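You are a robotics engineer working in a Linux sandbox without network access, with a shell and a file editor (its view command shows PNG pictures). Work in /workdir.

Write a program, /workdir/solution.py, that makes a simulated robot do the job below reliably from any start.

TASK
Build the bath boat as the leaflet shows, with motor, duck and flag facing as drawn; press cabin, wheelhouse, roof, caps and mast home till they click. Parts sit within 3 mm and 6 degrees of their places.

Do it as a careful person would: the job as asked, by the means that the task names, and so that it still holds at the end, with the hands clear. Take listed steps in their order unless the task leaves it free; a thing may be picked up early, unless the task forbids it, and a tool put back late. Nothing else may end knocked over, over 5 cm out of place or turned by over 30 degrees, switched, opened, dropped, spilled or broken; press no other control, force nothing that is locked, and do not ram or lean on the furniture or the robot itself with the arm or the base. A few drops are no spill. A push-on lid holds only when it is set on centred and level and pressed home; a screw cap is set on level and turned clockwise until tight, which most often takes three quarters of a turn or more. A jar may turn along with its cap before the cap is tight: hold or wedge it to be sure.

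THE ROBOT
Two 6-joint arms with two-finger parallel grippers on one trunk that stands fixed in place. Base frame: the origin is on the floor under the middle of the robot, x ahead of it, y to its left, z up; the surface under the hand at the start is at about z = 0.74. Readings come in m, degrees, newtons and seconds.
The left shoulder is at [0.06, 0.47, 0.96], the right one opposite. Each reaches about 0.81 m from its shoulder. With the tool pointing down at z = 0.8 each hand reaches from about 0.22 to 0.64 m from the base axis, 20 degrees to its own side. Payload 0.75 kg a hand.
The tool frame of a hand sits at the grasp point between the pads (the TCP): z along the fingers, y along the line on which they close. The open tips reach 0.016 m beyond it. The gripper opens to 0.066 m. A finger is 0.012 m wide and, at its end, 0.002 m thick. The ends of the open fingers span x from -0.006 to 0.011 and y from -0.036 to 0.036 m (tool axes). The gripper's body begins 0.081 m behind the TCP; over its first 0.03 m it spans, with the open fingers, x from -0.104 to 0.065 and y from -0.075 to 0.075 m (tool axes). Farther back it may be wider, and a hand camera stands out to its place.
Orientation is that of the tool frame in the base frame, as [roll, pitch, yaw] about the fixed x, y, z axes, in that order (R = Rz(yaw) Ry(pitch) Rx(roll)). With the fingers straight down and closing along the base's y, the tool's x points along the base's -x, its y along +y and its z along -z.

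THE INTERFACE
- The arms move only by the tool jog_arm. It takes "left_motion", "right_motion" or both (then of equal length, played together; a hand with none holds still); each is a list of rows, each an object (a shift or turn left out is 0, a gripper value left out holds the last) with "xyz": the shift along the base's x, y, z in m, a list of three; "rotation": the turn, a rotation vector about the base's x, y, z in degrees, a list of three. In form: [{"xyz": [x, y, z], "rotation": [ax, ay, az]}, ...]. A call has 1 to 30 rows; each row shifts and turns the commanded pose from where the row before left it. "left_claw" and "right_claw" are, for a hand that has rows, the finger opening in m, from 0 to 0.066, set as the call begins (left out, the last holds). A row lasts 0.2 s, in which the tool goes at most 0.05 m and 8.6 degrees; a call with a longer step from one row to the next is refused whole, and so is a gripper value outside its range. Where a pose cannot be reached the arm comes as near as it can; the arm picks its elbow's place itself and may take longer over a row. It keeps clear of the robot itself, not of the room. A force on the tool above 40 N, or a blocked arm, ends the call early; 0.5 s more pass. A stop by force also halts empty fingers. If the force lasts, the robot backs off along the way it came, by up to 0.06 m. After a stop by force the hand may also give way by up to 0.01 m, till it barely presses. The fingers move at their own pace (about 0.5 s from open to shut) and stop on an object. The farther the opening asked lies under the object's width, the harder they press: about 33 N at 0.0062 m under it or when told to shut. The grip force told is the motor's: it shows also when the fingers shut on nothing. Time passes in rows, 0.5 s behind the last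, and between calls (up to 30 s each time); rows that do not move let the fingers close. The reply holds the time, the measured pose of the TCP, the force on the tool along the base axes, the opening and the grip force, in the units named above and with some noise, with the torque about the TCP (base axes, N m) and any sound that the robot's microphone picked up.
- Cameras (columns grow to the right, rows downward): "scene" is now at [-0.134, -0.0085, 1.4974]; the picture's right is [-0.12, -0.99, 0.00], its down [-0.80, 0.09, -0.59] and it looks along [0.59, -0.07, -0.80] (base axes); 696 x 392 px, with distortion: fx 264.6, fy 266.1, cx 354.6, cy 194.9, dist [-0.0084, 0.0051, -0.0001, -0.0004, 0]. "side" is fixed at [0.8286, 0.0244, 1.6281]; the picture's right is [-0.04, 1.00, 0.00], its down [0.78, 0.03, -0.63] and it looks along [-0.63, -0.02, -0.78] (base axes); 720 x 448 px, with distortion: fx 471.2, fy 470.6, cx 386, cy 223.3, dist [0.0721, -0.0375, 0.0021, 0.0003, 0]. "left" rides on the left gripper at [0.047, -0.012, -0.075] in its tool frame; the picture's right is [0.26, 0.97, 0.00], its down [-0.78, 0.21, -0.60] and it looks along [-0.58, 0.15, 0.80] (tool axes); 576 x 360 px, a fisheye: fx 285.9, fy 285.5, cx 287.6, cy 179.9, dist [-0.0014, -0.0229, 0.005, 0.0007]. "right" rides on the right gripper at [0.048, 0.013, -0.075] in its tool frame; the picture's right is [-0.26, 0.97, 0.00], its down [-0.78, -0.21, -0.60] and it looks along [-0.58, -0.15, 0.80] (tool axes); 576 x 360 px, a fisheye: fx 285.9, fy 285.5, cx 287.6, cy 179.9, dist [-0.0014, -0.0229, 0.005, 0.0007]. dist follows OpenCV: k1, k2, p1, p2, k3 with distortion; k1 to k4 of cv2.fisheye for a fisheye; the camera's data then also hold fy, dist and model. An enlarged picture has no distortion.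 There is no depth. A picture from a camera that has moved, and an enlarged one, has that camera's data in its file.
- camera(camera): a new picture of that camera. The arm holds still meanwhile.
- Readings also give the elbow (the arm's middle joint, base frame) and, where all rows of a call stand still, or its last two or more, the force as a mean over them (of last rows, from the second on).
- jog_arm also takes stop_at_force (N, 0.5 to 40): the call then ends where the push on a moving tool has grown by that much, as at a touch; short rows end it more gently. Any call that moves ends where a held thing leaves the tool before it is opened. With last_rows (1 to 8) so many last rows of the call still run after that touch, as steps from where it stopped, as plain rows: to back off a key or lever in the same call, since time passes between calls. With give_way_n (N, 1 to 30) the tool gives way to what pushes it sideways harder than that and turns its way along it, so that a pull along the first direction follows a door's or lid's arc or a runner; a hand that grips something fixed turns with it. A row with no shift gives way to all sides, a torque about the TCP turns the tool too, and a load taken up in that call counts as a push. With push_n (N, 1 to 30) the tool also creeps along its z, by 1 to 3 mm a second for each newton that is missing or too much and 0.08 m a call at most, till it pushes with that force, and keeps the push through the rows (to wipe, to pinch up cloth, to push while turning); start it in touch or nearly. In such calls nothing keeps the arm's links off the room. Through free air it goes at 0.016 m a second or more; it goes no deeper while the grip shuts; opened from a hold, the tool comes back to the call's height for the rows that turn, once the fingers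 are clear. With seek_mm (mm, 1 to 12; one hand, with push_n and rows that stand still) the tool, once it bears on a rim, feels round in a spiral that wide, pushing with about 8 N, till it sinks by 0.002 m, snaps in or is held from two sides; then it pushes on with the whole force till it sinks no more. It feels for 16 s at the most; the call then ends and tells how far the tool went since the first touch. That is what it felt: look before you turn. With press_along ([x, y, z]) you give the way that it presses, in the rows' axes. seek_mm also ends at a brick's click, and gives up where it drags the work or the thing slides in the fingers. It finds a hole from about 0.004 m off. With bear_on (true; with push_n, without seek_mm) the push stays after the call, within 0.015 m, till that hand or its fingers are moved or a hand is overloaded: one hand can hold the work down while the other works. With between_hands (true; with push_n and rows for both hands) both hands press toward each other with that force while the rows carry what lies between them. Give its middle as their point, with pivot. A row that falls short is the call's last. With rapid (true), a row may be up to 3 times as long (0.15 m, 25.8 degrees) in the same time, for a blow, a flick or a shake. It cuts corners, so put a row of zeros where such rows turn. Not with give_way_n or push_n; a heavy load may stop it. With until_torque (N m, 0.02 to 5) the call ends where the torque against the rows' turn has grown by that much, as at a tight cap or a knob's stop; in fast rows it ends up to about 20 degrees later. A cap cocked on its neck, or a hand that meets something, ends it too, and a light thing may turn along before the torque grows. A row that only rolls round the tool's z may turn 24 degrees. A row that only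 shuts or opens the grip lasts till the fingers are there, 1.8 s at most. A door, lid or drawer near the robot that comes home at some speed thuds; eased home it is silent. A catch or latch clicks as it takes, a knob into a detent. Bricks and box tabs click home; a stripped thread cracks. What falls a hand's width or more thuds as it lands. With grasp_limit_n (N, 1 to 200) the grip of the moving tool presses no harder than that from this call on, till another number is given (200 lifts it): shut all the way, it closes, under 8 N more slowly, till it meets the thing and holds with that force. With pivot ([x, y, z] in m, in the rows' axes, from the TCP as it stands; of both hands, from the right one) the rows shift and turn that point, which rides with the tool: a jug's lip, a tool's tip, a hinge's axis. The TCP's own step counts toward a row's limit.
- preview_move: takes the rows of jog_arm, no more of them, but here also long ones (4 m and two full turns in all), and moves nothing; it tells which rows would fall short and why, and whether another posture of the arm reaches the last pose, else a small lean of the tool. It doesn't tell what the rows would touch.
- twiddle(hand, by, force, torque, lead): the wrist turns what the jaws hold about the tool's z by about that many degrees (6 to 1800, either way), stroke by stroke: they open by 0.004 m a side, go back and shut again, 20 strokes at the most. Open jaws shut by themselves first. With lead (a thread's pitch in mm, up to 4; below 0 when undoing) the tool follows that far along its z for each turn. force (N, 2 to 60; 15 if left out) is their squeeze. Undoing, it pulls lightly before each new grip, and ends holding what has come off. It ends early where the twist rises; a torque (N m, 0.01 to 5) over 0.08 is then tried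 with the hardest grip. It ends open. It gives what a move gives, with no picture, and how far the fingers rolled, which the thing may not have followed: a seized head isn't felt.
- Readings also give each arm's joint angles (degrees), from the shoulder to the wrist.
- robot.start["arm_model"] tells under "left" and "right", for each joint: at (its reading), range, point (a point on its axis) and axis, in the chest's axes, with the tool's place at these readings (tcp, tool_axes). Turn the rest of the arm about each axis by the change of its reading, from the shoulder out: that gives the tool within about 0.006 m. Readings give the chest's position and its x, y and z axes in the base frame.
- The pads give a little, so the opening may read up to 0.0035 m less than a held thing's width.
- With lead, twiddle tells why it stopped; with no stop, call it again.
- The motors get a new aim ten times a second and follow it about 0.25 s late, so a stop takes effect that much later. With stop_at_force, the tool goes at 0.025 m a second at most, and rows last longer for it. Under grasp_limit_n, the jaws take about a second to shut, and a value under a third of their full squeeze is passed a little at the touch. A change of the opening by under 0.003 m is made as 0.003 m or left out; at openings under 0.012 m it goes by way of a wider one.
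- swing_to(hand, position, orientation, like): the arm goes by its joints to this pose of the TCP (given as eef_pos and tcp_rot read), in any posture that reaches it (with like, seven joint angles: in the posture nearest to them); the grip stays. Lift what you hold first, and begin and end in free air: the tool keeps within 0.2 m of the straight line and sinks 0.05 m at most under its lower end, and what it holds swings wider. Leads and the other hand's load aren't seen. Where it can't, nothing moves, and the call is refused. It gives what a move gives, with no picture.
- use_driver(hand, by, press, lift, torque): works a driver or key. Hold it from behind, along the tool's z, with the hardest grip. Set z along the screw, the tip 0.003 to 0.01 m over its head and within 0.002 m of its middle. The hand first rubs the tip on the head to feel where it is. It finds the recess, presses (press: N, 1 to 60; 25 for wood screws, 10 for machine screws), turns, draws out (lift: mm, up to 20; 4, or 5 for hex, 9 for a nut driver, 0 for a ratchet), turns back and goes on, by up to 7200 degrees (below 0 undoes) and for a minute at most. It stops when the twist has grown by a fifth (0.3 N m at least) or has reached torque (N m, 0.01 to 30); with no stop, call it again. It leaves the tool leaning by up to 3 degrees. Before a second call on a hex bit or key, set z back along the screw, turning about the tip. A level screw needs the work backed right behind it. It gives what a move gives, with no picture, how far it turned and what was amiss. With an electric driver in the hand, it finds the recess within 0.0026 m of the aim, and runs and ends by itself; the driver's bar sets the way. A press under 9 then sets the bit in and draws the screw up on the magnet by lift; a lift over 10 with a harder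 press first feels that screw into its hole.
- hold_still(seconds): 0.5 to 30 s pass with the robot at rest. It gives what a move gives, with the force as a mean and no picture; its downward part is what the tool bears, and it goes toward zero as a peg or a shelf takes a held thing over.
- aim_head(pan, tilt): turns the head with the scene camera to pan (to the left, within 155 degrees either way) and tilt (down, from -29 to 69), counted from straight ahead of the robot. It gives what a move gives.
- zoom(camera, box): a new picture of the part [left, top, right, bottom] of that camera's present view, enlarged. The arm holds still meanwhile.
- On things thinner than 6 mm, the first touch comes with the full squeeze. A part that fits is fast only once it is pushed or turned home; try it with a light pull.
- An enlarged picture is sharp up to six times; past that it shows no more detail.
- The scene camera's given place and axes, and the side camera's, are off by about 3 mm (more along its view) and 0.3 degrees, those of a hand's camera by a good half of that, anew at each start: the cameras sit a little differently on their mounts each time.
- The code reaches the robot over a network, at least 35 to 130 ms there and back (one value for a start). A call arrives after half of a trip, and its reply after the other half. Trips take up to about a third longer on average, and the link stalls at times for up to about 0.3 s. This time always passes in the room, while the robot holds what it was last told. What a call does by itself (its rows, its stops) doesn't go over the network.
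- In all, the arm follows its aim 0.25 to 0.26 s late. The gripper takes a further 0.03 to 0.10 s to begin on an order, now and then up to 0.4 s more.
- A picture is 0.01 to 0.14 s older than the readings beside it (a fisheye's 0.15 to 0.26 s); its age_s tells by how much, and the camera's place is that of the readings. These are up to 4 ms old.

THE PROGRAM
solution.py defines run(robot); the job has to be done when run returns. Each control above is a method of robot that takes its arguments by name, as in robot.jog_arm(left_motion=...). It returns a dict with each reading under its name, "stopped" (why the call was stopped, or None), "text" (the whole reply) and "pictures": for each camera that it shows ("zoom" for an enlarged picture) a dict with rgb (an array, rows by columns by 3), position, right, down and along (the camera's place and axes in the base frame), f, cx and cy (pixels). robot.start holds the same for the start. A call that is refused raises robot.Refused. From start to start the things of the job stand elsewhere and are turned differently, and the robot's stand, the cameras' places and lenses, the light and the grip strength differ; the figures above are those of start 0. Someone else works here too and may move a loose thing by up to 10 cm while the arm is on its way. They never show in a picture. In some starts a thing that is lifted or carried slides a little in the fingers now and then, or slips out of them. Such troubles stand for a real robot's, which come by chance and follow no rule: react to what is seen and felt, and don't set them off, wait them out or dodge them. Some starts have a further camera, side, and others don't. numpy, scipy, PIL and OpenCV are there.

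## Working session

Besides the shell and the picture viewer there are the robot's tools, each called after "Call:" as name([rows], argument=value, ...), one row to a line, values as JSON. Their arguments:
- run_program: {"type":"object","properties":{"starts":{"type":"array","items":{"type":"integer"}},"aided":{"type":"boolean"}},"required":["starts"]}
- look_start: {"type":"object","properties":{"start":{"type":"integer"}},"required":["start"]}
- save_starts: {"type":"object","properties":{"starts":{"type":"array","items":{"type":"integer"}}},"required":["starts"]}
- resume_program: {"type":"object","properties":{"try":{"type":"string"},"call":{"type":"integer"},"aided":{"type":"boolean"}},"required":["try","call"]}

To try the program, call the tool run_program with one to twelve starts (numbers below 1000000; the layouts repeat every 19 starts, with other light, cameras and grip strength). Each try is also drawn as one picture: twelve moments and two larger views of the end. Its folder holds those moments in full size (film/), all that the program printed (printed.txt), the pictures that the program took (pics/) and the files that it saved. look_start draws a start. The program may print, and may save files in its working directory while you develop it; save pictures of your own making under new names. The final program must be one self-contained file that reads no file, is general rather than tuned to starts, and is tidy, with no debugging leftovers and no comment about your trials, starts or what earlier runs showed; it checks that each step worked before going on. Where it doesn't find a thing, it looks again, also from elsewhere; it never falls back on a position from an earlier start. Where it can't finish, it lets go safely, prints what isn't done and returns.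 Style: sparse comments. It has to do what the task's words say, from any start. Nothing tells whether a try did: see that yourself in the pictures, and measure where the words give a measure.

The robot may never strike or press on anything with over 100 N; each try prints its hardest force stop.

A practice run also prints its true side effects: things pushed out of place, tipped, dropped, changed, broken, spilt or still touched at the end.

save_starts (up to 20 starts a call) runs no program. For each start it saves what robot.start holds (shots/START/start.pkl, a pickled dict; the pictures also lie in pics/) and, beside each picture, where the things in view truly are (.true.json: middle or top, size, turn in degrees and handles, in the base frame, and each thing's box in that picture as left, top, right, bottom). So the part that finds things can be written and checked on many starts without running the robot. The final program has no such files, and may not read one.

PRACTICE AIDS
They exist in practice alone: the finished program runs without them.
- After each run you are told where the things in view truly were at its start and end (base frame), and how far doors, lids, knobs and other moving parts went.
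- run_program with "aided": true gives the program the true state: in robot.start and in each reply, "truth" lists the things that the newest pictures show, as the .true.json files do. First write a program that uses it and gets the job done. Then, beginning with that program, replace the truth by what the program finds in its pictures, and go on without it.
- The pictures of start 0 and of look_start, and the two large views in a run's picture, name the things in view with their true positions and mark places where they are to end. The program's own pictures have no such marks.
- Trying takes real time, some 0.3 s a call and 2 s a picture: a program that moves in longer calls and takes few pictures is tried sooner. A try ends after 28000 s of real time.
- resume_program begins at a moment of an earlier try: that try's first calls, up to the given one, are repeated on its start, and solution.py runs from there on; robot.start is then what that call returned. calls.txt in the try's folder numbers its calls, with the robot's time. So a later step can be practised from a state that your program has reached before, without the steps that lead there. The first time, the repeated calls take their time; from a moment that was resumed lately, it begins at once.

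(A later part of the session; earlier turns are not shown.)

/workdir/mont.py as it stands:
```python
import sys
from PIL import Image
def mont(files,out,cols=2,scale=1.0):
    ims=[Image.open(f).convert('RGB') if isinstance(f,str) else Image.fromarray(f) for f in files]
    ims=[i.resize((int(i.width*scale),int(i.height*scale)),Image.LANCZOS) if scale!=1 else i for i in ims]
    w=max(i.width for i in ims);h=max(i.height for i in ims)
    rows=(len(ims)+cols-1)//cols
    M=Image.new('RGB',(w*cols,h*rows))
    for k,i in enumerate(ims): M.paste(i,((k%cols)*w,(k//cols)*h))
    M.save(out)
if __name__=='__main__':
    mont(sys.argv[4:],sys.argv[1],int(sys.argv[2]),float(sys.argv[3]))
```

```bash
cd /workdir; cat src/m_plan.py src/d_view.py
```

```text
# ---------------------------------------------------------------- planning

PINCH = 3.8 * MM
EXTRA_MOVE = 2.5


@functools.lru_cache(None)
def surface(shape, spacing):
    """Points all over a shape, about so many mm apart."""
    points = []
    for a, b, c, d in shape.points[shape.quads]:
        u, v = (np.linspace(0, 1, int(max(norm(p), norm(q)) / (spacing * MM)) + 2)[:, None]
                for p, q in ((b - a, c - d), (d - a, c - b)))
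        points.append(((a + u * (b - a)) + v[:, None] * ((d + u * (c - d)) - (a + u * (b - a)))).reshape(-1, 3))
    points = np.vstack(points)
    return points[np.unique(np.round(points / (0.8 * spacing * MM)), axis=0, return_index=True)[1]]


def finger_points(spacing, z0, z1):
    P = surface(FINGERS[1], spacing)
    P = P[(P[:, 2] > z0 * MM) & (P[:, 2] < z1 * MM)]
    return np.vstack([P, P * [1, -1, 1]]), np.repeat([EY, -EY], len(P), 0)


def placed(T, P, shifts=0):
    """Points of the tool's frame for many tool poses."""
    return (P + shifts) @ T[:, :3, :3].transpose(0, 2, 1) + T[:, None, :3, 3]


TIPS, SHANKS = finger_points(3, -6, 17), finger_points(7, -82, -6)


def housing_points(side):
    return np.vstack([surface(shape, 16) for shape in (*HOUSING, LENS[side])])


class Relief:
    """The height of everything that stands on the table, on a millimetre grid."""
    CORNER = np.array([0.0, -0.8])

    def __init__(self, bodies):
        self.bodies, self.maps = bodies, {0: np.full((1600, 850), TABLE, np.float32)}
        quads = np.vstack([apply(T, s.points)[s.quads[s.normals @ T[2, :3] > -0.05]] for s, T in bodies])
        corners = np.round((quads[..., :2] - self.CORNER) / MM * 16).astype(np.int32)
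        tops = quads[..., 2].max(1)
        for i in np.argsort(tops):
            cv2.fillConvexPoly(self.maps[0], corners[i], tops[i], shift=4)

    def grown(self, mm):
        if mm not in self.maps:
            side = 2 * int(0.7 * mm) + 1
            disc = cv2.getStructuringElement(cv2.MORPH_CROSS, (2 * mm + 2 - side,) * 2)
            self.maps[mm] = cv2.dilate(cv2.dilate(self.maps[0], np.ones((side, side))), disc)
        return self.maps[mm]

    def cells(self, P):
        x, y = ((P[..., k] - self.CORNER[k]) / MM + 0.5 for k in (0, 1))
        return y.astype(int).clip(0, 1599) * 850 + x.astype(int).clip(0, 849)

    def clearance(self, P, *margins):
        """How high each set of points stays over the relief when that is grown sideways by each margin."""
        cells = self.cells(P)
        return [(P[..., 2] - self.grown(mm).take(cells)).min(-1) for mm in margins]

    def flat_round(self):
        """For each cell, how far level ground reaches on all sides."""
        height = self.maps[0]
        flat = (self.grown(1) - height < 0.002) & (height < BOARD_TOP + 0.002)
        return cv2.distanceTransform(flat.astype(np.uint8), cv2.DIST_L2, 3) * MM


class Grasps:
    """All the ways to pinch a kind of part in which the hand stays clear of it: tool poses in the part's frame."""

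    def __init__(self, kind):
        rows = []
        for grip, flip, a, depth in itertools.product(kind.grips, (1, -1), range(0, 360, 10), (12.5, 9.5)):
            y = flip * grip.axis
            z = rot(grip.axis * a * DEG) @ (-EZ if abs(y[2]) < 0.5 else -unit(grip.point))
            R = np.c_[np.cross(y, z), y, z]
            rows.append((pose(grip.point - R @ [PINCH, 0, depth * MM], R), grip.width, grip.builds,
                         grip.cost + 0.25 * (depth > 11), depth * MM))
        T, width, builds, cost, depth = (np.array(column) for column in zip(*rows))
        play = np.minimum(0.005, (0.066 - width) / 2)
        ok = np.array([self.clear(kind, *row) for row in zip(T, width, play)])
        self.T, self.width, self.builds, self.cost, self.depth, self.play = (
            column[ok] for column in (T, width, builds, cost, depth, play))

    def with_one_more(self, like, T):
        more = copy.copy(self)
        for name, column in vars(self).items():
            setattr(more, name, np.concatenate([column, [T if name == "T" else column[like]]]))
        return more

    @staticmethod
    def clear(kind, T, width, play):
        x, y, z = apply(inv(T), surface(kind.shape, 2.5)).T / MM
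        near = (z < 17) & (np.abs(y) > width / MM / 2 + 0.4)
        x0, x1, inner, outer = (np.interp(z[near], FINGER[:, 0], FINGER[:, k]) for k in range(1, 5))
        out = np.abs(y[near]) - width / MM / 2
        touches = (x[near] > x0 - 1) & (x[near] < x1 + 1) & (out > inner + 0.4 + 1.6 * (kind is HULL))
        return z.min() > -60 and not np.any(touches & (out < outer + play / MM + 1))


grasps_of = functools.lru_cache(None)(Grasps)


def beyond(value, start, scale):
    return np.maximum((value - start) / scale, 0) ** 2


def posture_cost(tool, T):
    q, kin = tool.joints_for(T), tool.kin
    bend = q[:, 2] - kin.crook + min(0, tool.offsets[2])
    pitch = q[:, 4] + min(0, tool.offsets[4])
    ok = np.all((q > kin.low + 7 * DEG) & (q < kin.high - 7 * DEG), 1) & (np.abs(q[:, 0]) < 120 * DEG)
    ok &= (bend > 22 * DEG) & (pitch > 15 * DEG) & (np.abs(q[:, 3]) < 150 * DEG)
    cost = (0.8 * beyond(bend, 45 * DEG, -23 * DEG) + 0.6 * beyond(pitch, 35 * DEG, -15 * DEG)
            + 0.3 * beyond(np.abs(q[:, 3]), 0, 90 * DEG) + 0.2 * beyond(np.abs(q[:, 5]), 90 * DEG, 90 * DEG))
    return np.where(ok, cost, np.inf)


def room_cost(relief, side, T, width, play):
    """Infinite where the hand would touch something, else the more the tighter it is."""
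    wide = (width / 2 + play)[:, None, None]
    tips = np.concatenate([placed(T, TIPS[0], TIPS[1] * w) for w in (wide, width[:, None, None] / 2)], 1)
    tips = relief.clearance(tips, 2, 4, 9)
    shanks = relief.clearance(placed(T, SHANKS[0], SHANKS[1] * wide), 4, 7, 13)
    housing = relief.clearance(placed(T, housing_points(side)), 10, 15, 24)
    tight = [(a < least) | (b < 2 * least) | (c < over) for a, b, c, least, over in
             zip(tips, shanks, housing, (0.0008, 0.001, 0.002), (0.005, 0.009, 0.016))]
    return np.where(tight[0], np.inf, 1.5 * tight[1] + 0.3 * tight[2])


def grasp_costs(arm, grasps, poses, relief, lift=0.03, seated=False, wanted=True):
    """What it costs an arm to hold a part at each of these poses with each grasp."""
    poses = np.array(poses)
    lean = np.arccos(-(poses[:, 2, :3] @ grasps.T[:, :3, 2].T).clip(-1, 1))
    slope = np.arcsin(np.abs(poses[:, 2, :3] @ grasps.T[:, :3, 1].T).clip(0, 1))
    i, j = np.nonzero((lean < 62 * DEG) & (slope < 28 * DEG) & wanted & (grasps.builds | (not seated)))
    T = poses[i] @ grasps.T[j]
    cost = np.maximum(posture_cost(arm.tool, T), posture_cost(arm.tool, pose(lift * EZ) @ T))
    cost += (5 if seated else 1) * beyond(lean[i, j], 0, 45 * DEG) + beyond(slope[i, j], 0, 20 * DEG) + grasps.cost[j]
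    open_ones = np.flatnonzero(np.isfinite(cost))
    for k in np.array_split(open_ones, len(open_ones) // 300 + 1):
        cost[k] += room_cost(relief, arm.side, T[k], grasps.width[j[k]], grasps.play[j[k]])
    table = np.full(lean.shape, np.inf)
    table[i, j] = cost
    return table


class Move:
    def __init__(self, arm, grasps, index, goal, final, cost):
        self.arm, self.index, self.goal, self.final, self.cost = arm, index, goal, final, cost
        self.grasp, self.width = grasps.T[index], grasps.width[index]
        self.opening = self.width + 2 * grasps.play[index]
        self.pinch = np.array([PINCH, 0, grasps.depth[index]])


def plan(arms, kind, start, goals, relief, stops=(), entry=0.0, seated=False, goal_costs=0.0, hold=None, shunned=()):
    """The first move on the cheapest way from the start to one of the goals, maybe by way of stops, or None.

    hold: the move whose grasp is already made. shunned: moves that went wrong."""
    grasps = grasps_of(kind)
    if hold:
        grasps = grasps.with_one_more(hold.index, inv(hold.arm.held.local))
    n = len(grasps.T)

    def costs(poses, wanted=True, **more):
        wanted = np.broadcast_to(wanted, n * len(arms)).reshape(-1, n)
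        return np.hstack([grasp_costs(arm, grasps, poses, relief, wanted=w, **more) for arm, w in zip(arms, wanted)])

    if hold:
        first = np.where(np.arange(n * len(arms)) == n * arms.index(hold.arm) + n - 1, 0, np.inf)
    else:
        first = costs([start])[0]
    if np.isinf(first).all():
        return None
    alike = np.zeros((len(arms), n))
    for move in shunned:
        alike[arms.index(move.arm)] += 1.5 * ((grasps.T[:, :3, :3] * move.grasp[:3, :3]).sum((1, 2)) > 2.6)
    last = costs(goals, True if len(stops) else np.isfinite(first), lift=entry + 0.02, seated=seated)
    tables, places = [last + np.reshape(goal_costs, (-1, 1)) + alike.ravel()], [goals]
    if len(stops):
        between = costs(stops)
        for _ in range(2):
            tables.append(between + (between + tables[-1].min(0)).min(1)[:, None] + EXTRA_MOVE)
            places.append(stops)
    totals = [table + first + (0 if hold else alike.ravel()) for table in tables]
    k = int(np.argmin([total.min() for total in totals]))
    i, j = np.unravel_index(totals[k].argmin(), totals[k].shape)
    if np.isinf(totals[k][i, j]):
        return None
    move = Move(arms[j // n], grasps, j % n, places[k][i], k == 0, totals[k][i, j])
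    move.index = hold.index if hold else move.index
    return move


def levelled(kind, down):
    """The nearest direction that points down when a part lies flat."""
    ways = [EZ, -EZ] + ([unit(down * [1, 1, 0])] if kind.rolls else [EX, -EX, EY, -EY])
    return max(ways, key=lambda way: way @ down)


def resting(shape, down, yaw, spot):
    R = rz(yaw) @ align(down, -EZ)
    return pose([*(spot - R @ shape.middle)[:2], spot[2] - (shape.convex @ R[2]).min()], R)


def free_spots(arms, relief, inside, radius, count=4):
    """Level, open places on the table for setting a part down, some for each arm."""
    P = np.dstack(np.meshgrid(np.arange(0.24, 0.6, 0.01), np.arange(-0.6, 0.6, 0.01), [0.0])).reshape(-1, 3)
    P = P[inside(P)]
    cells = relief.cells(P)
    P[:, 2] = relief.maps[0].take(cells)
    low = relief.maps[0] < BOARD_TOP + 0.003
    room = cv2.distanceTransform(low.astype(np.uint8), cv2.DIST_L2, 3).take(cells) * MM
    level_enough = relief.flat_round().take(cells) > radius + 0.008
    spots = []
    for arm in arms:
        reach = np.linalg.norm((P - arm.kin.shoulder)[:, :2], axis=1)
        cost = beyond(room - radius, 0.07, -0.035) + beyond(reach, 0.42, 0.08) + beyond(reach, 0.34, -0.08)
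        cost[~level_enough | (reach > 0.62)] = np.inf
        for _ in range(count):
            if np.isfinite(cost).any():
                spots.append(P[cost.argmin()])
                cost[np.linalg.norm(P - spots[-1], axis=1) < 0.06] = np.inf
    return spots


def on_hull(seat):
    mate = next((s for s in STEPS if s.kind is seat.mate), None)
    return on_hull(mate) @ seat.local if mate else seat.local


def berths(arms, hull, parts, relief, inside):
    """Poses of the hull on the bare table, with what it costs to build there, best first."""
    grid = itertools.product(np.arange(0.27, 0.46, 0.015), np.arange(-0.12, 0.121, 0.015), range(0, 360, 15))
    poses = np.array([hull] + [pose([x, y, TABLE], rz(a * DEG)) for x, y, a in grid])
    outline = surface(HULL.shape, 8)
    outline = placed(poses, outline[outline[:, 2] < 0.014] * [1, 1, 0] + 0.004 * EZ)
    near, fair, wide = (c > 0 for c in relief.clearance(outline, 8, 20, 35))
    cost = np.where(near & inside(outline).all(1), 1.5 * ~fair + 0.7 * ~wide, np.inf)
    cost[0] = min(cost[0], 2.2)
    for seat in STEPS:
        part = next(T for kind, T in parts if kind is seat.kind)
        shoulder = min((arm.kin.shoulder for arm in arms), key=lambda p: norm(p - part[:3, 3]))
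        wrist = (poses @ on_hull(seat))[:, :3, 3] + (seat.entry + 0.03 + arms[0].kin.hand) * EZ
        cost += beyond(np.linalg.norm(wrist - shoulder, axis=1), 0.545, 0.04) + beyond(wrist[:, 0], 0.29, -0.05)
    cost[1:] += EXTRA_MOVE
    best = np.argsort(cost)[:60]
    best = best[np.isfinite(cost[best])]
    return poses[best], cost[best], best == 0

# ---------------------------------------------------------------- seeing

def spread(counts):
    """For runs of these lengths: which run each item is in, and its place in that run."""
    run = np.repeat(np.arange(len(counts)), counts)
    return run, np.arange(len(run)) - np.repeat(np.cumsum(counts) - counts, counts)


class View:
    """An undistorted picture, and the pose of its camera (x right, y down, z ahead)."""

    def __init__(self, picture, T=None, gain=None):
        self.rgb = np.asarray(picture["rgb"])
        self.f = float(picture["f"])
        self.centre = np.array([picture["cx"], picture["cy"]], float) - 0.5
        self.size = np.array(self.rgb.shape[1::-1])
        self.T = camera_pose(picture) if T is None else T
        self.gain = gain or exposure_gain(self.rgb)
        self.smooth = cv2.GaussianBlur(self.rgb.astype(np.float32), (0, 0), 0.8) * self.gain
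        self.cache = {}

    def reduced(self, k):
        k = 2 ** (round(2 * math.log2(max(1, k))) / 2)
        if k > 1 and k not in self.cache:
            cx, cy = (self.centre + 0.5) / k
            rgb = cv2.resize(self.rgb, None, fx=1 / k, fy=1 / k, interpolation=cv2.INTER_AREA)
            self.cache[k] = View(dict(rgb=rgb, f=self.f / k, cx=cx, cy=cy), self.T, self.gain)
        view = self.cache.get(k, self)
        view.T = self.T
        return view

    def bins(self):
        if "bins" not in self.cache:
            self.cache["bins"] = colour_bin(self.smooth)
        return self.cache["bins"]

    def project(self, P):
        P = (P - self.T[:3, 3]) @ self.T[:3, :3]
        return P[..., :2] / np.maximum(P[..., 2:], 1e-3) * self.f + self.centre, P[..., 2]

    def ray(self, uv):
        d = (np.asarray(uv, float) - self.centre) / self.f
        return np.concatenate([d, np.ones_like(d[..., :1])], -1) @ self.T[:3, :3].T

    def on_plane(self, uv, z):
        d = self.ray(uv)
        return self.T[:3, 3] + d * ((z - self.T[2, 3]) / np.minimum(d[..., 2:], -1e-3))

    def holds(self, uv, border=0):
        return np.all((uv >= border) & (uv <= self.size - 1 - border), axis=-1)

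    def cropped(self, A, B):
        """Lines from A to B, cut down to what lies within the picture."""
        corners = self.ray(rect(0, self.size[0], 0, self.size[1]))
        walls = np.cross(corners, np.roll(corners, -1, 0))
        a, b = ((P - self.T[:3, 3]) @ walls.T for P in (A, B))
        crossing = a / np.where(a == b, 1e-12, a - b)
        enter, leave = np.where(a < 0, crossing, 0).max(1), np.where(b < 0, crossing, 1).min(1)
        shown = (enter < leave) & ~((a < 0) & (b < 0)).any(1)
        return [A + (t * shown)[:, None] * (B - A) for t in (enter, leave)]

    def sample(self, image, uv):
        return cv2.remap(image, uv.astype(np.float32), None, cv2.INTER_LINEAR,
                         borderMode=cv2.BORDER_REPLICATE)

    def grain(self):
        """Edge direction at each pixel as a doubled angle, fading out where the edge is faint."""
        if "grain" not in self.cache:
            gx, gy = (cv2.Sobel(self.smooth, cv2.CV_32F, *d, scale=1 / 8) for d in ((1, 0), (0, 1)))
            terms = np.dstack([(gx * gx - gy * gy).sum(2), 2 * (gx * gy).sum(2), (gx * gx + gy * gy).sum(2)])
            terms = cv2.GaussianBlur(terms, (0, 0), 0.7)
            self.cache["grain"] = (terms[..., 0] + 1j * terms[..., 1]) / (terms[..., 2] + 6 * self.noise() ** 2 + 36)
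        return self.cache["grain"]

    def noise(self):
        if "noise" not in self.cache:
            rows = self.smooth[::max(1, self.size[1] // 40)]
            step = np.linalg.norm(rows[:, 2:] - rows[:, :-2], axis=2) / 2
            self.cache["noise"] = max(0.3, float(np.percentile(step, 40)))
        return self.cache["noise"]


def camera_pose(picture):
    axes = np.array([picture["right"], picture["down"], picture["along"]]).T
    return pose(picture["position"], Rotation.from_matrix(axes).as_matrix())


def stitched(tiles):
    """One picture from enlargements of the same camera's view."""
    f = np.mean([t["f"] for t in tiles])
    spans = [(np.array([[0, 0], t["rgb"].shape[1::-1]]) - [t["cx"], t["cy"]]) * f / t["f"] for t in tiles]
    corner = np.floor(np.min(spans, (0, 1)))
    rgb = np.zeros((*np.ceil(np.max(spans, (0, 1)) - corner).astype(int)[::-1], 3), np.uint8)
    for tile, span in zip(tiles, spans):
        (x0, y0), (x1, y1) = np.round(span - corner).astype(int)
        k = tile["f"] / f
        start = (corner + [x0, y0] + 0.5) * k + [tile["cx"], tile["cy"]] - 0.5
        rgb[y0:y1, x0:x1] = cv2.warpAffine(tile["rgb"], np.c_[np.eye(2) * k, start], (x1 - x0, y1 - y0), None,
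                                           cv2.INTER_CUBIC | cv2.WARP_INVERSE_MAP, cv2.BORDER_REPLICATE)
    return dict(tiles[0], rgb=rgb, f=f, cx=-corner[0], cy=-corner[1])


class Drawing:
    """What a view would show of these (shape, pose) bodies, round the first `own` of them."""

    def __init__(self, view, bodies, own=1, limit=300):
        self.view, self.bodies, self.own = view, bodies, own
        self.seen = [view.project(apply(T, s.points)) for s, T in bodies]
        self.front = [s.normals @ apply(inv(T), view.T[:3, 3]) > s.offsets + 1e-7 for s, T in bodies]
        uv = np.vstack([uv for uv, _ in self.seen[:own]])
        self.corner = np.clip(np.floor(uv.min(0)) - 6, 0, view.size - 2)
        extent = np.clip(np.ceil(uv.max(0)) + 6, self.corner + 2, view.size) - self.corner
        self.scale = min(2.0, limit / math.sqrt(extent.prod()))
        self.w, self.h = (extent * self.scale).astype(int) + 1
        parts = []
        for k, ((s, _), (uv, z), front) in enumerate(zip(bodies, self.seen, self.front)):
            faces = np.flatnonzero(front & (z[s.quads].min(1) > 0.004))
            parts.append(((uv[s.quads[faces]] - self.corner) * self.scale, 1 / z[s.quads[faces]],
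                          np.full(len(faces), k), s.patches[faces] + 1000 * k, s.colours[faces]))
        uv, near, body, patch, colour = (np.concatenate(p) for p in zip(*parts))
        self.face, self.near = self.rasterise(uv, near)
        self.body, self.patch, self.colour = (np.r_[a, -1] for a in (body, patch, colour))

    def rasterise(self, uv, near):
        x, y = uv[..., 0], uv[..., 1]
        ax, ay, an = (v[:, 2] - v[:, 0] for v in (x, y, near))
        bx, by, bn = (v[:, 3] - v[:, 1] for v in (x, y, near))
        det = ax * by - ay * bx
        top = np.clip(np.ceil(y.min(1)), 0, self.h).astype(int)
        rows = np.clip(np.floor(y.max(1)) + 1, 0, self.h).astype(int) - top
        f, row = spread(np.where((np.abs(det) > 1e-6) & (x.max(1) >= 0) & (x.min(1) < self.w), rows, 0))
        row = row + top[f]
        x0, y0, x1, y1 = x[f], y[f], np.roll(x, -1, 1)[f], np.roll(y, -1, 1)[f]
        t = (row[:, None] - y0) / np.where(y1 == y0, 1e-12, y1 - y0)
        cut, crosses = x0 + t * (x1 - x0), (t >= 0) & (t <= 1)
        left = np.clip(np.ceil(np.where(crosses, cut, 1e9).min(1)), 0, self.w).astype(int)
        right = np.clip(np.floor(np.where(crosses, cut, -1e9).max(1)) + 1, 0, self.w).astype(int)
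        per_x, per_y = (an * by - ay * bn)[f] / det[f], (ax * bn - an * bx)[f] / det[f]
        start = near[f, 0] + per_x * (left - x0[:, 0]) + per_y * (row - y0[:, 0])
        span, i = spread(np.maximum(right - left, 0))
        keys = (((start[span] + per_x[span] * i) * 1e6).astype(np.int64) << 16) + (f + 1)[span]
        depth = np.zeros(self.h * self.w, np.int64)
        np.maximum.at(depth, (row * self.w + left)[span] + i, keys)
        depth = depth.reshape(self.h, self.w)
        return (depth & 0xFFFF) - 1, (depth >> 16) / 1e6

    def at(self, uv):
        x, y = np.moveaxis(np.round((uv - self.corner) * self.scale).astype(int), -1, 0)
        x, y = np.clip(x, 0, self.w - 1), np.clip(y, 0, self.h - 1)
        return self.face[y, x], 1 / np.maximum(self.near[y, x], 1e-3)

    def inside(self, count):
        """Evenly spread pixels of the own bodies, and their paints."""
        body = self.body[self.face]
        y, x = np.nonzero((body >= 0) & (body < self.own))
        pick = (np.arange(min(count, len(x))) * (0.618034 if len(x) > count else 1 / max(1, len(x))) % 1 * len(x)).astype(int)
        uv = np.c_[x[pick], y[pick]] / self.scale + self.corner
        return np.minimum(np.round(uv).astype(int), self.view.size - 1), self.colour[self.face[y[pick], x[pick]]]

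    def outline(self, count=400):
        """Evenly spaced points on the visible creases and contours."""
        found = []
        for (s, T), front, k in zip(self.bodies, self.front, range(self.own)):
            a, b, f, g = s.edges.T
            e = np.flatnonzero((s.creased & (front[f] | front[g])) | (front[f] != front[g]))
            found.append((apply(T, s.points[a[e]]), apply(T, s.points[b[e]]), np.full(len(e), k),
                          s.patches[s.edges[e, 2:]] + 1000 * k))
        A, B, body, beside = (np.concatenate(p) for p in zip(*found))
        A, B = self.view.cropped(A, B)
        (start, near), (end, far) = self.view.project(A), self.view.project(B)
        run = end - start
        lengths = np.linalg.norm(run, axis=1)
        ends = np.cumsum(lengths)
        marks = np.arange(0.3, lengths.sum(), max(1.0, lengths.sum() / (5 * count)))
        e = np.searchsorted(ends, marks)
        t = 1 - (ends[e] - marks) / lengths[e]
        P = A[e] + (t * near[e] / (t * near[e] + (1 - t) * far[e]))[:, None] * (B[e] - A[e])
        uv, z = self.view.project(P)
        across = run[e][:, ::-1] * [1, -1] / lengths[e, None]
        pixel = max(1.0, 1 / self.scale)
        face, depth = self.at(uv[:, None] + across[:, None] * (pixel * np.array([-1.1, 1.1, -3.5, 3.5]))[:, None])
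        slack = 0.0002 + 3 * pixel * z / self.view.f
        patch, behind = self.patch[face[:, :2]], (depth[:, :2] - z[:, None]) / slack[:, None]
        mine = (patch[:, :, None] == beside[e, None]).any(2) & (np.abs(behind) < 1 + 0.004 / slack[:, None])
        ok = self.view.holds(uv, 3) & (patch[:, 0] != patch[:, 1]) & (mine | (behind > -1.5)).all(1)
        ok &= (mine | ((np.abs(behind) < 1) & (self.body[face[:, :2]] == body[e, None]))).any(1)
        ok &= ((self.colour[face] != HAND) | (self.body[face] < self.own)).all(1)
        keep = np.flatnonzero(ok)
        keep = keep[np.linspace(0, len(keep) - 1, min(count, len(keep))).astype(int)]
        e = e[keep]
        return Outline(P[keep], unit(B[e] - A[e]), self.colour[face[keep, 2:]], body[e],
                       patch[keep] == self.patch[face[keep, 2:]])


class Outline:
    def __init__(self, P, along, colours, body, alone):
        self.P, self.along, self.colours, self.body, self.alone = P, along, colours, body, alone

    def locate(self, view):
        uv, z = view.project(self.P)
        run = unit(view.project(self.P + 1e-4 * self.along)[0] - uv)
        return self.P, uv, z, run[:, ::-1] * [1, -1]
```

```bash
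cd /workdir; cat src/a_math.py src/k_kin.py hooks.py mk.sh exp/all.py sm.py lg.sh ck.py lk.py
```

```text
import copy
import functools
import itertools
import math

import cv2
import numpy as np
from scipy.linalg import block_diag
from scipy.ndimage import gaussian_filter
from scipy.spatial import ConvexHull, Delaunay, cKDTree
from scipy.spatial.transform import Rotation

MM = 0.001
DEG = math.pi / 180
EX, EY, EZ = np.eye(3)


def unit(v):
    v = np.asarray(v, float)
    return v / np.maximum(np.linalg.norm(v, axis=-1, keepdims=True), 1e-12)


def rot(v):
    return cv2.Rodrigues(np.asarray(v, float).reshape(3, 1).copy())[0]


def rotvec(R):
    return Rotation.from_matrix(R).as_rotvec()


def rx(a):
    c, s = math.cos(a), math.sin(a)
    return np.array([[1, 0, 0], [0, c, -s], [0, s, c]])


def ry(a):
    c, s = math.cos(a), math.sin(a)
    return np.array([[c, 0, s], [0, 1, 0], [-s, 0, c]])


def rz(a):
    c, s = math.cos(a), math.sin(a)
    return np.array([[c, -s, 0], [s, c, 0], [0, 0, 1]])


def pose(p=(0, 0, 0), R=None):
    T = np.eye(4)
    T[:3, 3] = p
    if R is not None:
        T[:3, :3] = R
    return T


def inv(T):
    return pose(-T[:3, :3].T @ T[:3, 3], T[:3, :3].T)


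def apply(T, P):
    return P @ T[:3, :3].T + T[:3, 3]


def shifted(T, d):
    return pose(T[:3, 3] + d, T[:3, :3])


def gap(A, B):
    """Shift and turn that take pose A to pose B."""
    return np.r_[B[:3, 3] - A[:3, 3], rotvec(B[:3, :3] @ A[:3, :3].T)]


def moved(T, d):
    return pose(T[:3, 3] + d[:3], rot(d[3:]) @ T[:3, :3])


def norm(v):
    return float(np.linalg.norm(v))


def angle(a, b):
    return math.acos(float(np.clip(unit(a) @ unit(b), -1, 1)))


def wrap(a):
    return (a + math.pi) % (2 * math.pi) - math.pi


def heading(T):
    return math.atan2(T[1, 0], T[0, 0])


def align(a, b):
    """Smallest rotation that takes direction a to direction b."""
    axis = np.cross(unit(a), unit(b))
    if norm(axis) < 1e-9:
        axis = np.cross(a, EX if abs(unit(a)[0]) < 0.9 else EY)
    return rot(unit(axis) * angle(a, b))


def skew(v):
    return np.array([[0, -v[2], v[1]], [v[2], 0, -v[0]], [-v[1], v[0], 0]])



# ---------------------------------------------------------------- the arms' geometry

class Kinematics:
    """Closed-form model of one arm: waist, shoulder, elbow and a three-axis wrist."""

    def __init__(self, model, chest):
        used = [0, 1, 3, 4, 5, 6]
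        points = np.array(model["point"])[used]
        self.shoulder = points[1] + np.round(chest, 3)
        side = float(np.sign(model["axis"][0][2]))
        self.signs = np.array([side, 1, 1, side, 1, side])
        limits = np.radians(np.array(model["range"])[used]) * self.signs[:, None]
        self.low, self.high = limits.min(1), limits.max(1)
        upper = points[2] - points[1]
        self.upper = norm(upper)
        out = rz(side * model["at"][0] * DEG) @ EX
        self.crook = math.atan2(upper @ out, upper[2]) - model["at"][1] * DEG
        self.fore = norm(points[4] - points[2])
        self.hand = norm(np.array(model["tcp"]) - points[4])

    def chain(self, q):
        R0 = rz(q[0])
        R2 = R0 @ ry(q[1] + q[2])
        R3 = R2 @ rz(q[3])
        R = R3 @ ry(q[4]) @ rz(q[5])
        elbow = self.shoulder + self.upper * (R0 @ ry(q[1] + self.crook))[:, 2]
        wrist = elbow + self.fore * R2[:, 2]
        axes = np.array([EZ, R0[:, 1], R0[:, 1], R2[:, 2], R3[:, 1], R[:, 2]])
        points = np.array([self.shoulder, self.shoulder, elbow, wrist, wrist, wrist])
        return pose(wrist + self.hand * R[:, 2], R), axes, points

    def forward(self, q):
        return self.chain(q)[0]

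    def jacobian(self, q):
        T, axes, points = self.chain(q)
        return np.vstack([np.cross(axes, T[:3, 3] - points).T, axes.T])

    def solve(self, T):
        """Joint angles for any number of tool poses; out of reach, the elbow is straight."""
        x, y, z = np.moveaxis(T[..., :3, 3] - self.hand * T[..., :3, 2] - self.shoulder, -1, 0)
        c = np.clip((x * x + y * y + z * z - self.upper ** 2 - self.fore ** 2) / (2 * self.upper * self.fore), -1, 1)
        waist, bend = np.arctan2(y, x), np.arccos(c)
        lean = np.arctan2(np.hypot(x, y), z) - np.arctan2(self.fore * np.sin(bend), self.upper + self.fore * c)
        cw, sw, cp, sp = np.cos(waist), np.sin(waist), np.cos(lean + bend), np.sin(lean + bend)
        forearm = np.stack([cw * cp, sw * cp, -sp, -sw, cw, 0 * c, cw * sp, sw * sp, cp], -1)
        W = forearm.reshape(*c.shape, 3, 3) @ T[..., :3, :3]
        return np.stack([waist, lean - self.crook, bend + self.crook, np.arctan2(W[..., 1, 2], W[..., 0, 2]),
                         np.arccos(W[..., 2, 2].clip(-1, 1)), np.arctan2(W[..., 2, 1], -W[..., 2, 0])], -1)

    def nearest(self, T, near):
        return near + wrap(self.solve(T) - near)


# ---- dev hooks
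import pickle, time, traceback, os
from PIL import Image
np.set_printoptions(precision=2, suppress=True, linewidth=220)
LOG = open("log.txt", "w")
STATE = dict(n=0, calls=0, fits=[], reply=None)
def log(*a): print(f"[{STATE['calls']}]", *a, file=LOG, flush=True)
class Proxy:
    def __init__(s, robot): s._r = robot; s.start = robot.start; s.Refused = robot.Refused
    def __getattr__(s, name):
        f = getattr(s._r, name)
        def call(**k):
            STATE['calls'] += 1
            r = f(**k); STATE['reply'] = r
            if name == 'jog_arm':
                known = ('time_s', 'left_', 'right_', 'chest', 'head pan', 'left joints', 'right joints')
                extra = [l for l in r['text'].split('\n') if not l.startswith(known)]
                if extra or r['stopped']: log('   TEXT', r['stopped'], extra)
            return r
        return call
def wrap_method(cls, name, after=None, before=None):
    old = getattr(cls, name)
    def new(self, *a, **k):
        if before: before(self, *a, **k)
        r = old(self, *a, **k)
        if after: after(self, r, *a, **k)
        return r
    setattr(cls, name, new)
def mmdeg(d): return np.round(d[:3] / MM, 1).tolist(), np.round(d[3:] / DEG, 1).tolist()
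def after_follow(s, r, path, pace=0.04, touching=False):
    e = gap(s.kin.forward(path[-1]), s.kin.forward(s.tool.q))
    log(f"  {s.name[0]} go p{np.round(s.tool.T[:3, 3], 4).tolist()} off", *mmdeg(e), 'F', np.round(s.force).astype(int).tolist(), f'w{s.width * 1000:.1f}',
        'T' * touching, 'q', np.round(s.tool.q / DEG).astype(int).tolist() if pace > .02 else ''.join('-0+'[int(round(t)) + 1] for t in s.taken))
wrap_method(Arm, 'follow', after_follow)
SENDS = []
def before_send(s, orders, **k): STATE['pre'] = (s.order, s.tool.q, s.sag, time.process_time())
def after_send(s, r, orders, **k): SENDS.append(dict(arm=s.name, call=STATE['calls'], pre=STATE['pre'], orders=np.array(orders), q=s.tool.q, force=s.force, t=STATE['reply']['time_s'], held=s.held and s.held.name, opts=k, want=STATE.pop('want', None)))
wrap_method(Arm, 'send', after_send, before_send)
wrap_method(Arm, 'follow', None, lambda s, path, pace=0.04, touching=False: STATE.update(want=(path[-1], touching, pace)))
wrap_method(Arm, 'grip', lambda s, r, w: log(f"  {s.name[0]} grip {w * 1000:.1f} -> {s.width * 1000:.1f} F", np.round(s.force).astype(int).tolist(), STATE['reply'][s.name + '_finger_force']))
def after_track(s, fit, view, camera, group, hiding):
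    if fit is None: return
    name = getattr(group[0], 'name', 'fingers')
    STATE['fits'].append((name, fit, view.project(fit.outline.P)[0] if False else fit.outline.locate(fit.drawing.view)[1] * view.f / fit.drawing.view.f, group))
    log(f"    fit {name:12} {'ok ' if fit.taken else 'BAD'} e{fit.edges:.2f} p{fit.paint:.1f} n{fit.length} m{fit.change @ fit.prior @ fit.change:.0f}", *mmdeg(fit.change))
wrap_method(Bench, 'track', after_track)
def before_look(s, arm, *focus):
    STATE['fits'] = []; STATE['n'] += 1; log(f"  LOOK {STATE['n']} {arm.name[0]}", [t.name for t in focus])
    STATE['t0'] = time.process_time()
TRUE = {'hull': 'toy boat hull', 'motor': 'clockwork motor', 'ballast': 'ballast weight', 'paddle wheel': 'paddle wheel', 'cabin': 'boat cabin', 'deck': 'upper deck', 'duck': 'duck captain', 'wheelhouse': 'wheelhouse', 'roof': 'wheelhouse roof', 'funnel': 'boat funnel', 'cap': 'funnel cap', 'life ring': 'toy life ring', 'mast': 'flag mast'}
def after_look(s, seen, arm, *focus):
    view = s.view; view.T = arm.camera.T
    im = np.ascontiguousarray(view.rgb).copy()
    im = cv2.resize(im, None, fx=1.5, fy=1.5, interpolation=cv2.INTER_CUBIC)
    taken = {id(g[0]): f.taken for _, f, _, g in STATE['fits']}
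    items = [t for t in s.things if t.known and t is not s.arms[arm is s.arms[0]].held] + arm.fingers
    for t in items:
        if visible_share(view, [t.body], []) == 0: continue
        o = Drawing(view, [t.body] + in_line(view, t.body, [u.body for u in items if u is not t]), 1, 200).outline(120)
        col = {True: (0, 255, 0), False: (255, 0, 0), None: (0, 255, 255)}[taken.get(id(t))]
        for p in (view.project(o.P)[0] + .5) * 1.5 - .5:
            cv2.circle(im, (int(p[0] * 16), int(p[1] * 16)), 10, col, -1, cv2.LINE_AA, 4)
    cv2.putText(im, f"{STATE['n']} {arm.name} call {STATE['calls']}", (3, 16), 0, 0.6, (255, 255, 0), 2)
    Image.fromarray(im).save(f"look{STATE['n']:03d}.jpg", quality=88)
    pickle.dump(dict(T=view.T, f=view.f, centre=view.centre, arm=arm.name, width=arm.width, tool=arm.tool.T, q=arm.tool.q, call=STATE['calls'],
                     jpg=cv2.imencode('.png', view.rgb)[1], truth=STATE['reply'].get('truth'), held=arm.held and s.things.index(arm.held),
                     things=[(t.name, t.T, t.known, t.built) for t in s.things]), open(f"look{STATE['n']:03d}.pkl", 'wb'))
    tr = STATE['reply'].get('truth') or []
    for t in set(focus) & set(seen):
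        c = [u for u in tr if u['name'] == TRUE[t.name]]
        H = t.relative_to(arm.tool); sd = np.sqrt(np.diag(H @ s.belief.P @ H.T))
        u = min(c, key=lambda u: norm(u['centre'] - t.middle)) if c else None
        log(f"    = {t.name} at", np.round(t.middle, 4).tolist(), f"yaw {heading(t.T) / DEG:.1f} tilt {angle(t.T[:3, 2], EZ) / DEG:.1f} sd", *mmdeg(sd),
            *(['true', u['centre'], u['yaw'], u['tilt']] if u else []))
    if s.caution: log('    offsets', arm.tool.offsets / DEG, 'cam', *mmdeg(gap(arm.mount, arm.camera.local)), f"cpu {time.process_time() - STATE['t0']:.1f}")
wrap_method(Bench, 'look', after_look, before_look)
wrap_method(Bench, 'search', lambda s, r, view, t, *a: log('  search', t.name, t.known, np.round(t.middle, 3).tolist(), f"tilt {angle(t.T[:3, 2], EZ) / DEG:.0f}"))
wrap_method(Bench, 'find_again', lambda s, r, view, arm, t: log('    find_again', t.name, r))
def after_overview(s, view): Image.fromarray(view.rgb).save(f"over{STATE['calls']:04d}.jpg", quality=85)
wrap_method(Bench, 'overview', after_overview)
_trouble = Trouble.__init__
def trouble_init(s, *a): log('TROUBLE', *a); _trouble(s, *a)
Trouble.__init__ = trouble_init
def after_plan(s, m, part, seat):
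    log(f"PLAN {part.name} {m.arm.name} final {m.final} cost {m.cost:.1f} lean {angle((part.T @ m.grasp)[:3, 2], -EZ) / DEG:.0f}->{angle((m.goal @ m.grasp)[:3, 2], -EZ) / DEG:.0f} w{m.width * 1000:.0f} goal", np.round(m.goal[:3, 3], 3).tolist(), 'hold' * bool(s.hold), f't {STATE["reply"]["time_s"] if "time_s" in STATE["reply"] else 0}')
if 'Builder' in globals():
    wrap_method(Builder, 'next_move', after_plan)
    wrap_method(Builder, 'pick', None, lambda s, p, m: log('PICK', p.name))
    wrap_method(Builder, 'put', lambda s, r, p, *a: log('PUT done, snapped', p.snapped), lambda s, p, m, seat: log('PUT', p.name))
    wrap_method(Builder, 'sits', lambda s, r, p, seat: log('SITS', p.name, r, *mmdeg(s.misfit(p, seat))))
    wrap_method(Builder, 'install', lambda s, r, seat: STATE.setdefault('done', []).append(seat.kind.name))
    wrap_method(Placing, '__init__', lambda s, r, *a: STATE.update(placing=s))
    wrap_method(Builder, 'release', None, lambda s, pl: (log(f'  RELEASE at {pl.height * 1000:.1f}'), STATE.update(placing=None)))
    def hh(s): return f"h {STATE['placing'].height * 1000:.1f}" if STATE.get('placing') and s.held else ''
    def lateral(s): return mmdeg(np.r_[STATE['placing'].offset, s.miss(*STATE['placing'].aim(0), s.tool.q)[0][3:]])
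    def after_steer(s, r, goal, point=np.zeros(3), *a, **k):
        if r: log('      miss', *mmdeg(s.miss(goal, point, s.tool.q)[0]), hh(s))
    wrap_method(Arm, 'steer', after_steer)
    wrap_method(Arm, 'press', lambda s, r, f: log(f'  press {f}', np.round(s.force, 1).tolist(), hh(s), lateral(s), f'w{s.width * 1000:.1f}', 'CLICK' * s.clicked))
    wrap_method(Arm, 'shake', lambda s, r, p, f: log(f'  shake {f}', np.round(s.force).tolist(), hh(s), lateral(s), 'CLICK' * s.clicked))
    wrap_method(Builder, 'engage', lambda s, r, pl, e: log('  ENGAGED aside', pl.aside / MM), lambda s, pl, e: log(f'  ENGAGE entry {e * 1000:.1f}'))
    # checkpoints
    import io
    def singletons():
        d = {}
        for n, v in globals().items():
            if isinstance(v, (Kind, Shape, type)) : d[n] = v
            if isinstance(v, Kind): d[n + '.shape'] = v.shape
        for i, v in enumerate(BOARDS): d[f'B{i}'] = v; d[f'B{i}.shape'] = v.shape
        return d
    def save_state(s, name):
        ids = {id(v): n for n, v in singletons().items()}; ids[id(s.robot)] = 'robot'
        class P(pickle.Pickler):
            def persistent_id(self, o): return ids.get(id(o))
        view, s.view = getattr(s, 'view', None), None
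        with open(name, 'wb') as f: P(f).dump((s, STATE['calls'], STATE['n'], STATE.get('step')))
        s.view = view
    def load_state(name, robot):
        d = singletons(); d['robot'] = robot
        class U(pickle.Unpickler):
            def persistent_load(self, n): return d[n]
        s, STATE['calls'], STATE['n'], STATE['step'] = U(open(name, 'rb')).load()
        return s
    def before_install(s, seat):
        STATE['step'] = STEPS.index(seat); log(f"STEP {STATE['step']} {seat.kind.name} call {STATE['calls']}")
        try: save_state(s, f"ck{STATE['step']:02d}.pkl")
        except Exception as e: log('no checkpoint', repr(e))
    wrap_method(Builder, 'install', None, before_install)
    def after_held(s, r, arm, *more): log('    in hand', *mmdeg(gap(inv(s.hold.grasp), arm.held.local)))
    wrap_method(Builder, 'see_held', after_held)
for extra in globals().get('MORE_HOOKS', []): extra()
_run = run
def run(robot):
    t0 = time.time()
    try: _run(Proxy(robot))
    except Exception: log(traceback.format_exc()); print(traceback.format_exc()[-700:])
    pickle.dump(SENDS, open('sends.pkl', 'wb'))
    print(f"done {len(STATE.get('done', []))} calls {STATE['calls']} looks {STATE['n']} real {time.time() - t0:.0f}s cpu {time.process_time():.0f}s")
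#!/bin/bash
# dev build: pieces, an optional override, hooks
cd /workdir; cat src/*.py $1 hooks.py > solution.py; python -c "import ast;ast.parse(open('solution.py').read())"
def build(self):
    self.survey(); self.tour(); self.caution = 0; self.berth()
    for seat in STEPS:
        try: self.install(seat)
        except Trouble as t:
            print("FAILED", t)
            if self.hold or seat.kind in (CABIN, DECK): raise
Builder.build=build
import sys,re
for run in sys.argv[1:]:
    print('==',run); steps=[['start',0,[]]]; last=0
    for l in open(f'runs/{run}/log.txt'):
        m=re.match(r'\[(\d+)\] +(.*)',l)
        if not m: steps[-1][2].append(l.strip()[:80]); continue
        n,t=int(m[1]),m[2]; last=n; ev=steps[-1][2]
        if t.startswith('STEP'): steps.append([' '.join(t.split()[1:-2]),n,[]])
        elif t.startswith('TROUBLE'):
            x='!'+re.sub(r'the |is not in place.*','',t[8:])[:34]
            if not(ev and ev[-1].endswith(x)): ev.append(f'{n}{x}')
        elif t.startswith('PLAN'):
            q=re.search(r'(left|right) final (\w+) cost (\S+) lean (\S+)',t); ev.append(f"{'F' if q[2]=='True' else 'S'}{q[1][0]}{q[3]}({q[4]})")
        elif t.startswith('shake'): ev.append('~')
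        elif t.startswith('ENGAGED') and re.search('[1-9]',t): ev.append('peck')
        elif t.startswith('press') and 'CLICK' in t and not t.startswith('press 3 '): ev.append('snap@'+t.split()[1])
        elif t.startswith('TEXT') and 'snap' not in t and not t.startswith('TEXT None'): ev.append(f'{n}[{t[5:60]}]')
        elif t.startswith('SITS') and 'False' in t: ev.append('nosit'+t[t.index('['):].replace(' ',''))
    for (a,n,ev),m in zip(steps,[s[1] for s in steps[1:]]+[last]): print(f'{a} @{n}+{m-n}:',' '.join(ev).replace('~ ','~')[:420])
#!/bin/bash
# lg.sh run from to : log lines between two calls
awk -v a=$2 -v b=$3 '{n=substr($1,2)+0; if(n>=a&&n<=b)print}' /workdir/runs/$1/log.txt | sed -e 's/, / /g' -e 's/-0\.0\b/0/g' -e 's/\b0\.0\b/0/g' -e 's/  */ /g'
import pickle, sys, os, glob, numpy as np
G = {'__name__': 'sol'}
src = ''.join(open(f).read() for f in sorted(glob.glob('/workdir/src/*.py')))
exec(compile(src, 'sol', 'exec'), G); globals().update({k: v for k, v in G.items() if not k.startswith('__')})
np.set_printoptions(precision=2, suppress=True, linewidth=200)
def load(run, step):
    d = {'robot': None}
    for n, v in G.items():
        d[n] = v
        if isinstance(v, Kind): d[n + '.shape'] = v.shape
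    for i, v in enumerate(BOARDS): d[f'B{i}'] = v; d[f'B{i}.shape'] = v.shape
    class U(pickle.Unpickler):
        def persistent_load(self, n): return d[n]
    return U(open(f'/workdir/runs/{run}/ck{step:02d}.pkl', 'rb')).load()[0]
from dev import *
NK={k.name:k for k in KINDS.values()}
def look(run,n):
    d=pickle.load(open(glob.glob(f'/workdir/runs/{run}')[0]+f'/look{n:03d}.pkl','rb'))
    rgb=cv2.imdecode(d['jpg'],1)
    d['view']=View(dict(rgb=rgb,f=d['f'],cx=d['centre'][0]+.5,cy=d['centre'][1]+.5),d['T'])
    d['fingers']=[(FINGERS[s],d['tool']@pose(s*d['width']/2*EY)) for s in(1,-1)]
    d['bodies']=[(NK[n].shape,T) for n,T,k,b in d['things']]
    return d
```

```bash
cd /workdir; export OMP_NUM_THREADS=1 OPENBLAS_NUM_THREADS=1; cp -r src src_v1; ls runs | tail -20; cat dev.py | head -40; for r in runs/01[5-8]_*; do grep -h "fit .*BAD" $r/log.txt | awk '{n=$3; if($4!="BAD"){n=n$4; e=$6;p=$7;m=$9}else{e=$5;p=$6;m=$8}; print n,e,p,m}'; done | sort | awk '{a[$1]=a[$1]" "substr($2,3)"/"substr($3,2)} END{for(k in a)print k": "substr(a[k],1,900)}'
```

```text
008_start18
009_start0
009_start10
010_start0
010_start10
011_start0
012_start0
012_start1
013_start0
014_start0
015_start0
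016_start0
016_start10
016_start3
016_start7
017_start0
017_start12
017_start3
017_start7
018_start0
import os,sys,pickle,time,json,glob
from PIL import Image
for _f in sorted(glob.glob('/workdir/src/*.py')): exec(compile(open(_f).read(),_f,'exec'))
from mont import mont
np.set_printoptions(precision=2,suppress=True,linewidth=200)
def overlay(view,outs,size=420,pad=12,box=None,cols=((0,255,255),(255,0,255),(0,255,0),(255,255,0)),r=6):
    uvs=[view.project(o.P)[0] if hasattr(o,'P') else o for o in outs]
    al=np.vstack(uvs)
    if len(al)==0: al=np.array([[0,0],view.size])
    lo,hi=(al.min(0)-pad,al.max(0)+pad) if box is None else (np.array(box[:2]),np.array(box[2:]))
    c=(lo+hi)/2;a=(hi-lo).max()/2;s=size/(2*a)
    im=cv2.warpAffine(view.rgb,np.array([[s,0,-s*(c[0]-a)],[0,s,-s*(c[1]-a)]]),(size,size),flags=cv2.INTER_CUBIC)
    for k,uv in enumerate(uvs):
        for p in (uv-(c-a))*s:
            cv2.circle(im,(int(p[0]*16),int(p[1]*16)),r,cols[k%len(cols)],-1,cv2.LINE_AA,4)
    return im
def label(im,t):
    im=np.ascontiguousarray(im)
    cv2.putText(im,t,(3,13),0,0.45,(0,0,0),3);cv2.putText(im,t,(3,13),0,0.45,(255,255,255),1);return im
KINDS={'toy boat hull':HULL,'clockwork motor':MOTOR,'ballast weight':BALLAST,'paddle wheel':WHEEL,'boat cabin':CABIN,'upper deck':DECK,'duck captain':DUCK,'wheelhouse':WHEELHOUSE,'wheelhouse roof':ROOF,'boat funnel':FUNNEL,'funnel cap':CAP,'toy life ring':RING,'flag mast':MAST,'boat parts board':BOARDS[0],'boat trim board':BOARDS[1]}
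ballast:  .01/-0.6 .01/-1.4 .07/-0.2 .19/-1.9 .26/-1.5 .27/-1.5 .27/-1.5 .29/1.1 .32/-1.0 .32/-1.7 .32/-1.8 .33/-0.9 .33/-1.0 .34/-1.1 .35/-0.9 .35/-0.9 .35/-0.9 .35/-1.1 .35/-1.1 .35/-1.1 .36/-0.6 .36/-0.7 .36/-0.8 .36/-0.9 .37/-0.6 .37/-0.7 .37/-0.8 .37/-0.8 .38/-0.7 .38/-0.8 .38/-1.1 .38/-1.1 .38/-1.2 .38/-1.3 .39/-0.9 .39/-0.9 .39/-1.3 .39/-1.3 .39/-1.3 .40/-0.7 .40/-0.8 .40/-1.3 .43/-1.0 .44/-1.0
funnel:  .01/-0.3 .02/-1.0 .03/-1.7 .13/0.1 .18/0.5
cap:  .00/-2.9 .00/-4.0 .01/-1.6 .01/-2.0 .01/-2.1 .01/-2.9 .02/-2.8 .26/-0.4 .28/-0.8 .30/-0.5 .32/-0.3 .32/-0.3 .32/-0.4 .32/-0.4 .33/-0.4 .34/-0.4 .39/-0.4 .39/-0.4
board:  .00/-4.0
motor:  .00/-3.9 .03/-1.3 .28/1.4 .29/1.4
lifering:  .02/-3.2 .02/-3.4
cabin:  .04/-1.0 .05/-3.0 .18/-0.3 .24/-0.0 .29/0.6
hull:  .01/-2.5 .01/-2.9 .02/0.1 .03/-0.8 .03/-1.7 .06/-2.3 .06/-3.3 .08/1.2 .11/0.6 .12/-0.7 .12/0.8 .15/0.9 .16/1.9 .17/1.7 .17/1.7 .17/1.8 .18/1.8 .20/1.0 .22/1.0 .22/1.3 .22/1.6 .23/0.6 .23/1.3 .24/0.7 .24/1.9 .25/1.6 .27/1.9 .28/1.0 .28/1.7 .28/1.7 .28/1.9 .29/1.1 .29/1.1 .29/2.1 .30/1.9 .35/-0.3 .38/-1.3
deck:  .04/1.5 .06/1.6 .06/1.9 .08/0.8 .11/1.9 .14/0.4 .15/2.1 .20/2.0 .23/2.0 .24/0.6 .25/2.1 .26/1.8 .27/2.0 .28/0.0 .29/0.2 .29/0.3
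mast:  .31/-0.6 .33/-0.6 .37/-0.6
wheelhouse:  .05/-0.4 .06/-0.4 .06/-0.4 .06/-2.0 .10/-1.1 .15/-0.9 .20/-1.2 .29/-0.6 .36/-0.6 .36/-0.7 .37/-0.5 .37/-0.5 .39/-0.7 .39/-0.7 .40/-0.4 .40/-0.4
roof:  .40/-0.7 .40/-0.7
duck:  .00/-3.9 .00/-4.0 .01/-3.2 .02/-0.5 .08/-0.0 .08/0.0 .09/-0.0 .09/-0.0 .09/-0.0 .09/-0.1 .14/0.9 .27/0.6 .28/0.6 .31/-1.1 .31/0.1 .31/0.1 .32/-1.0
paddlewheel:  .07/-2.7 .13/-1.3 .16/0.0 .22/0.4 .25/0.4
```

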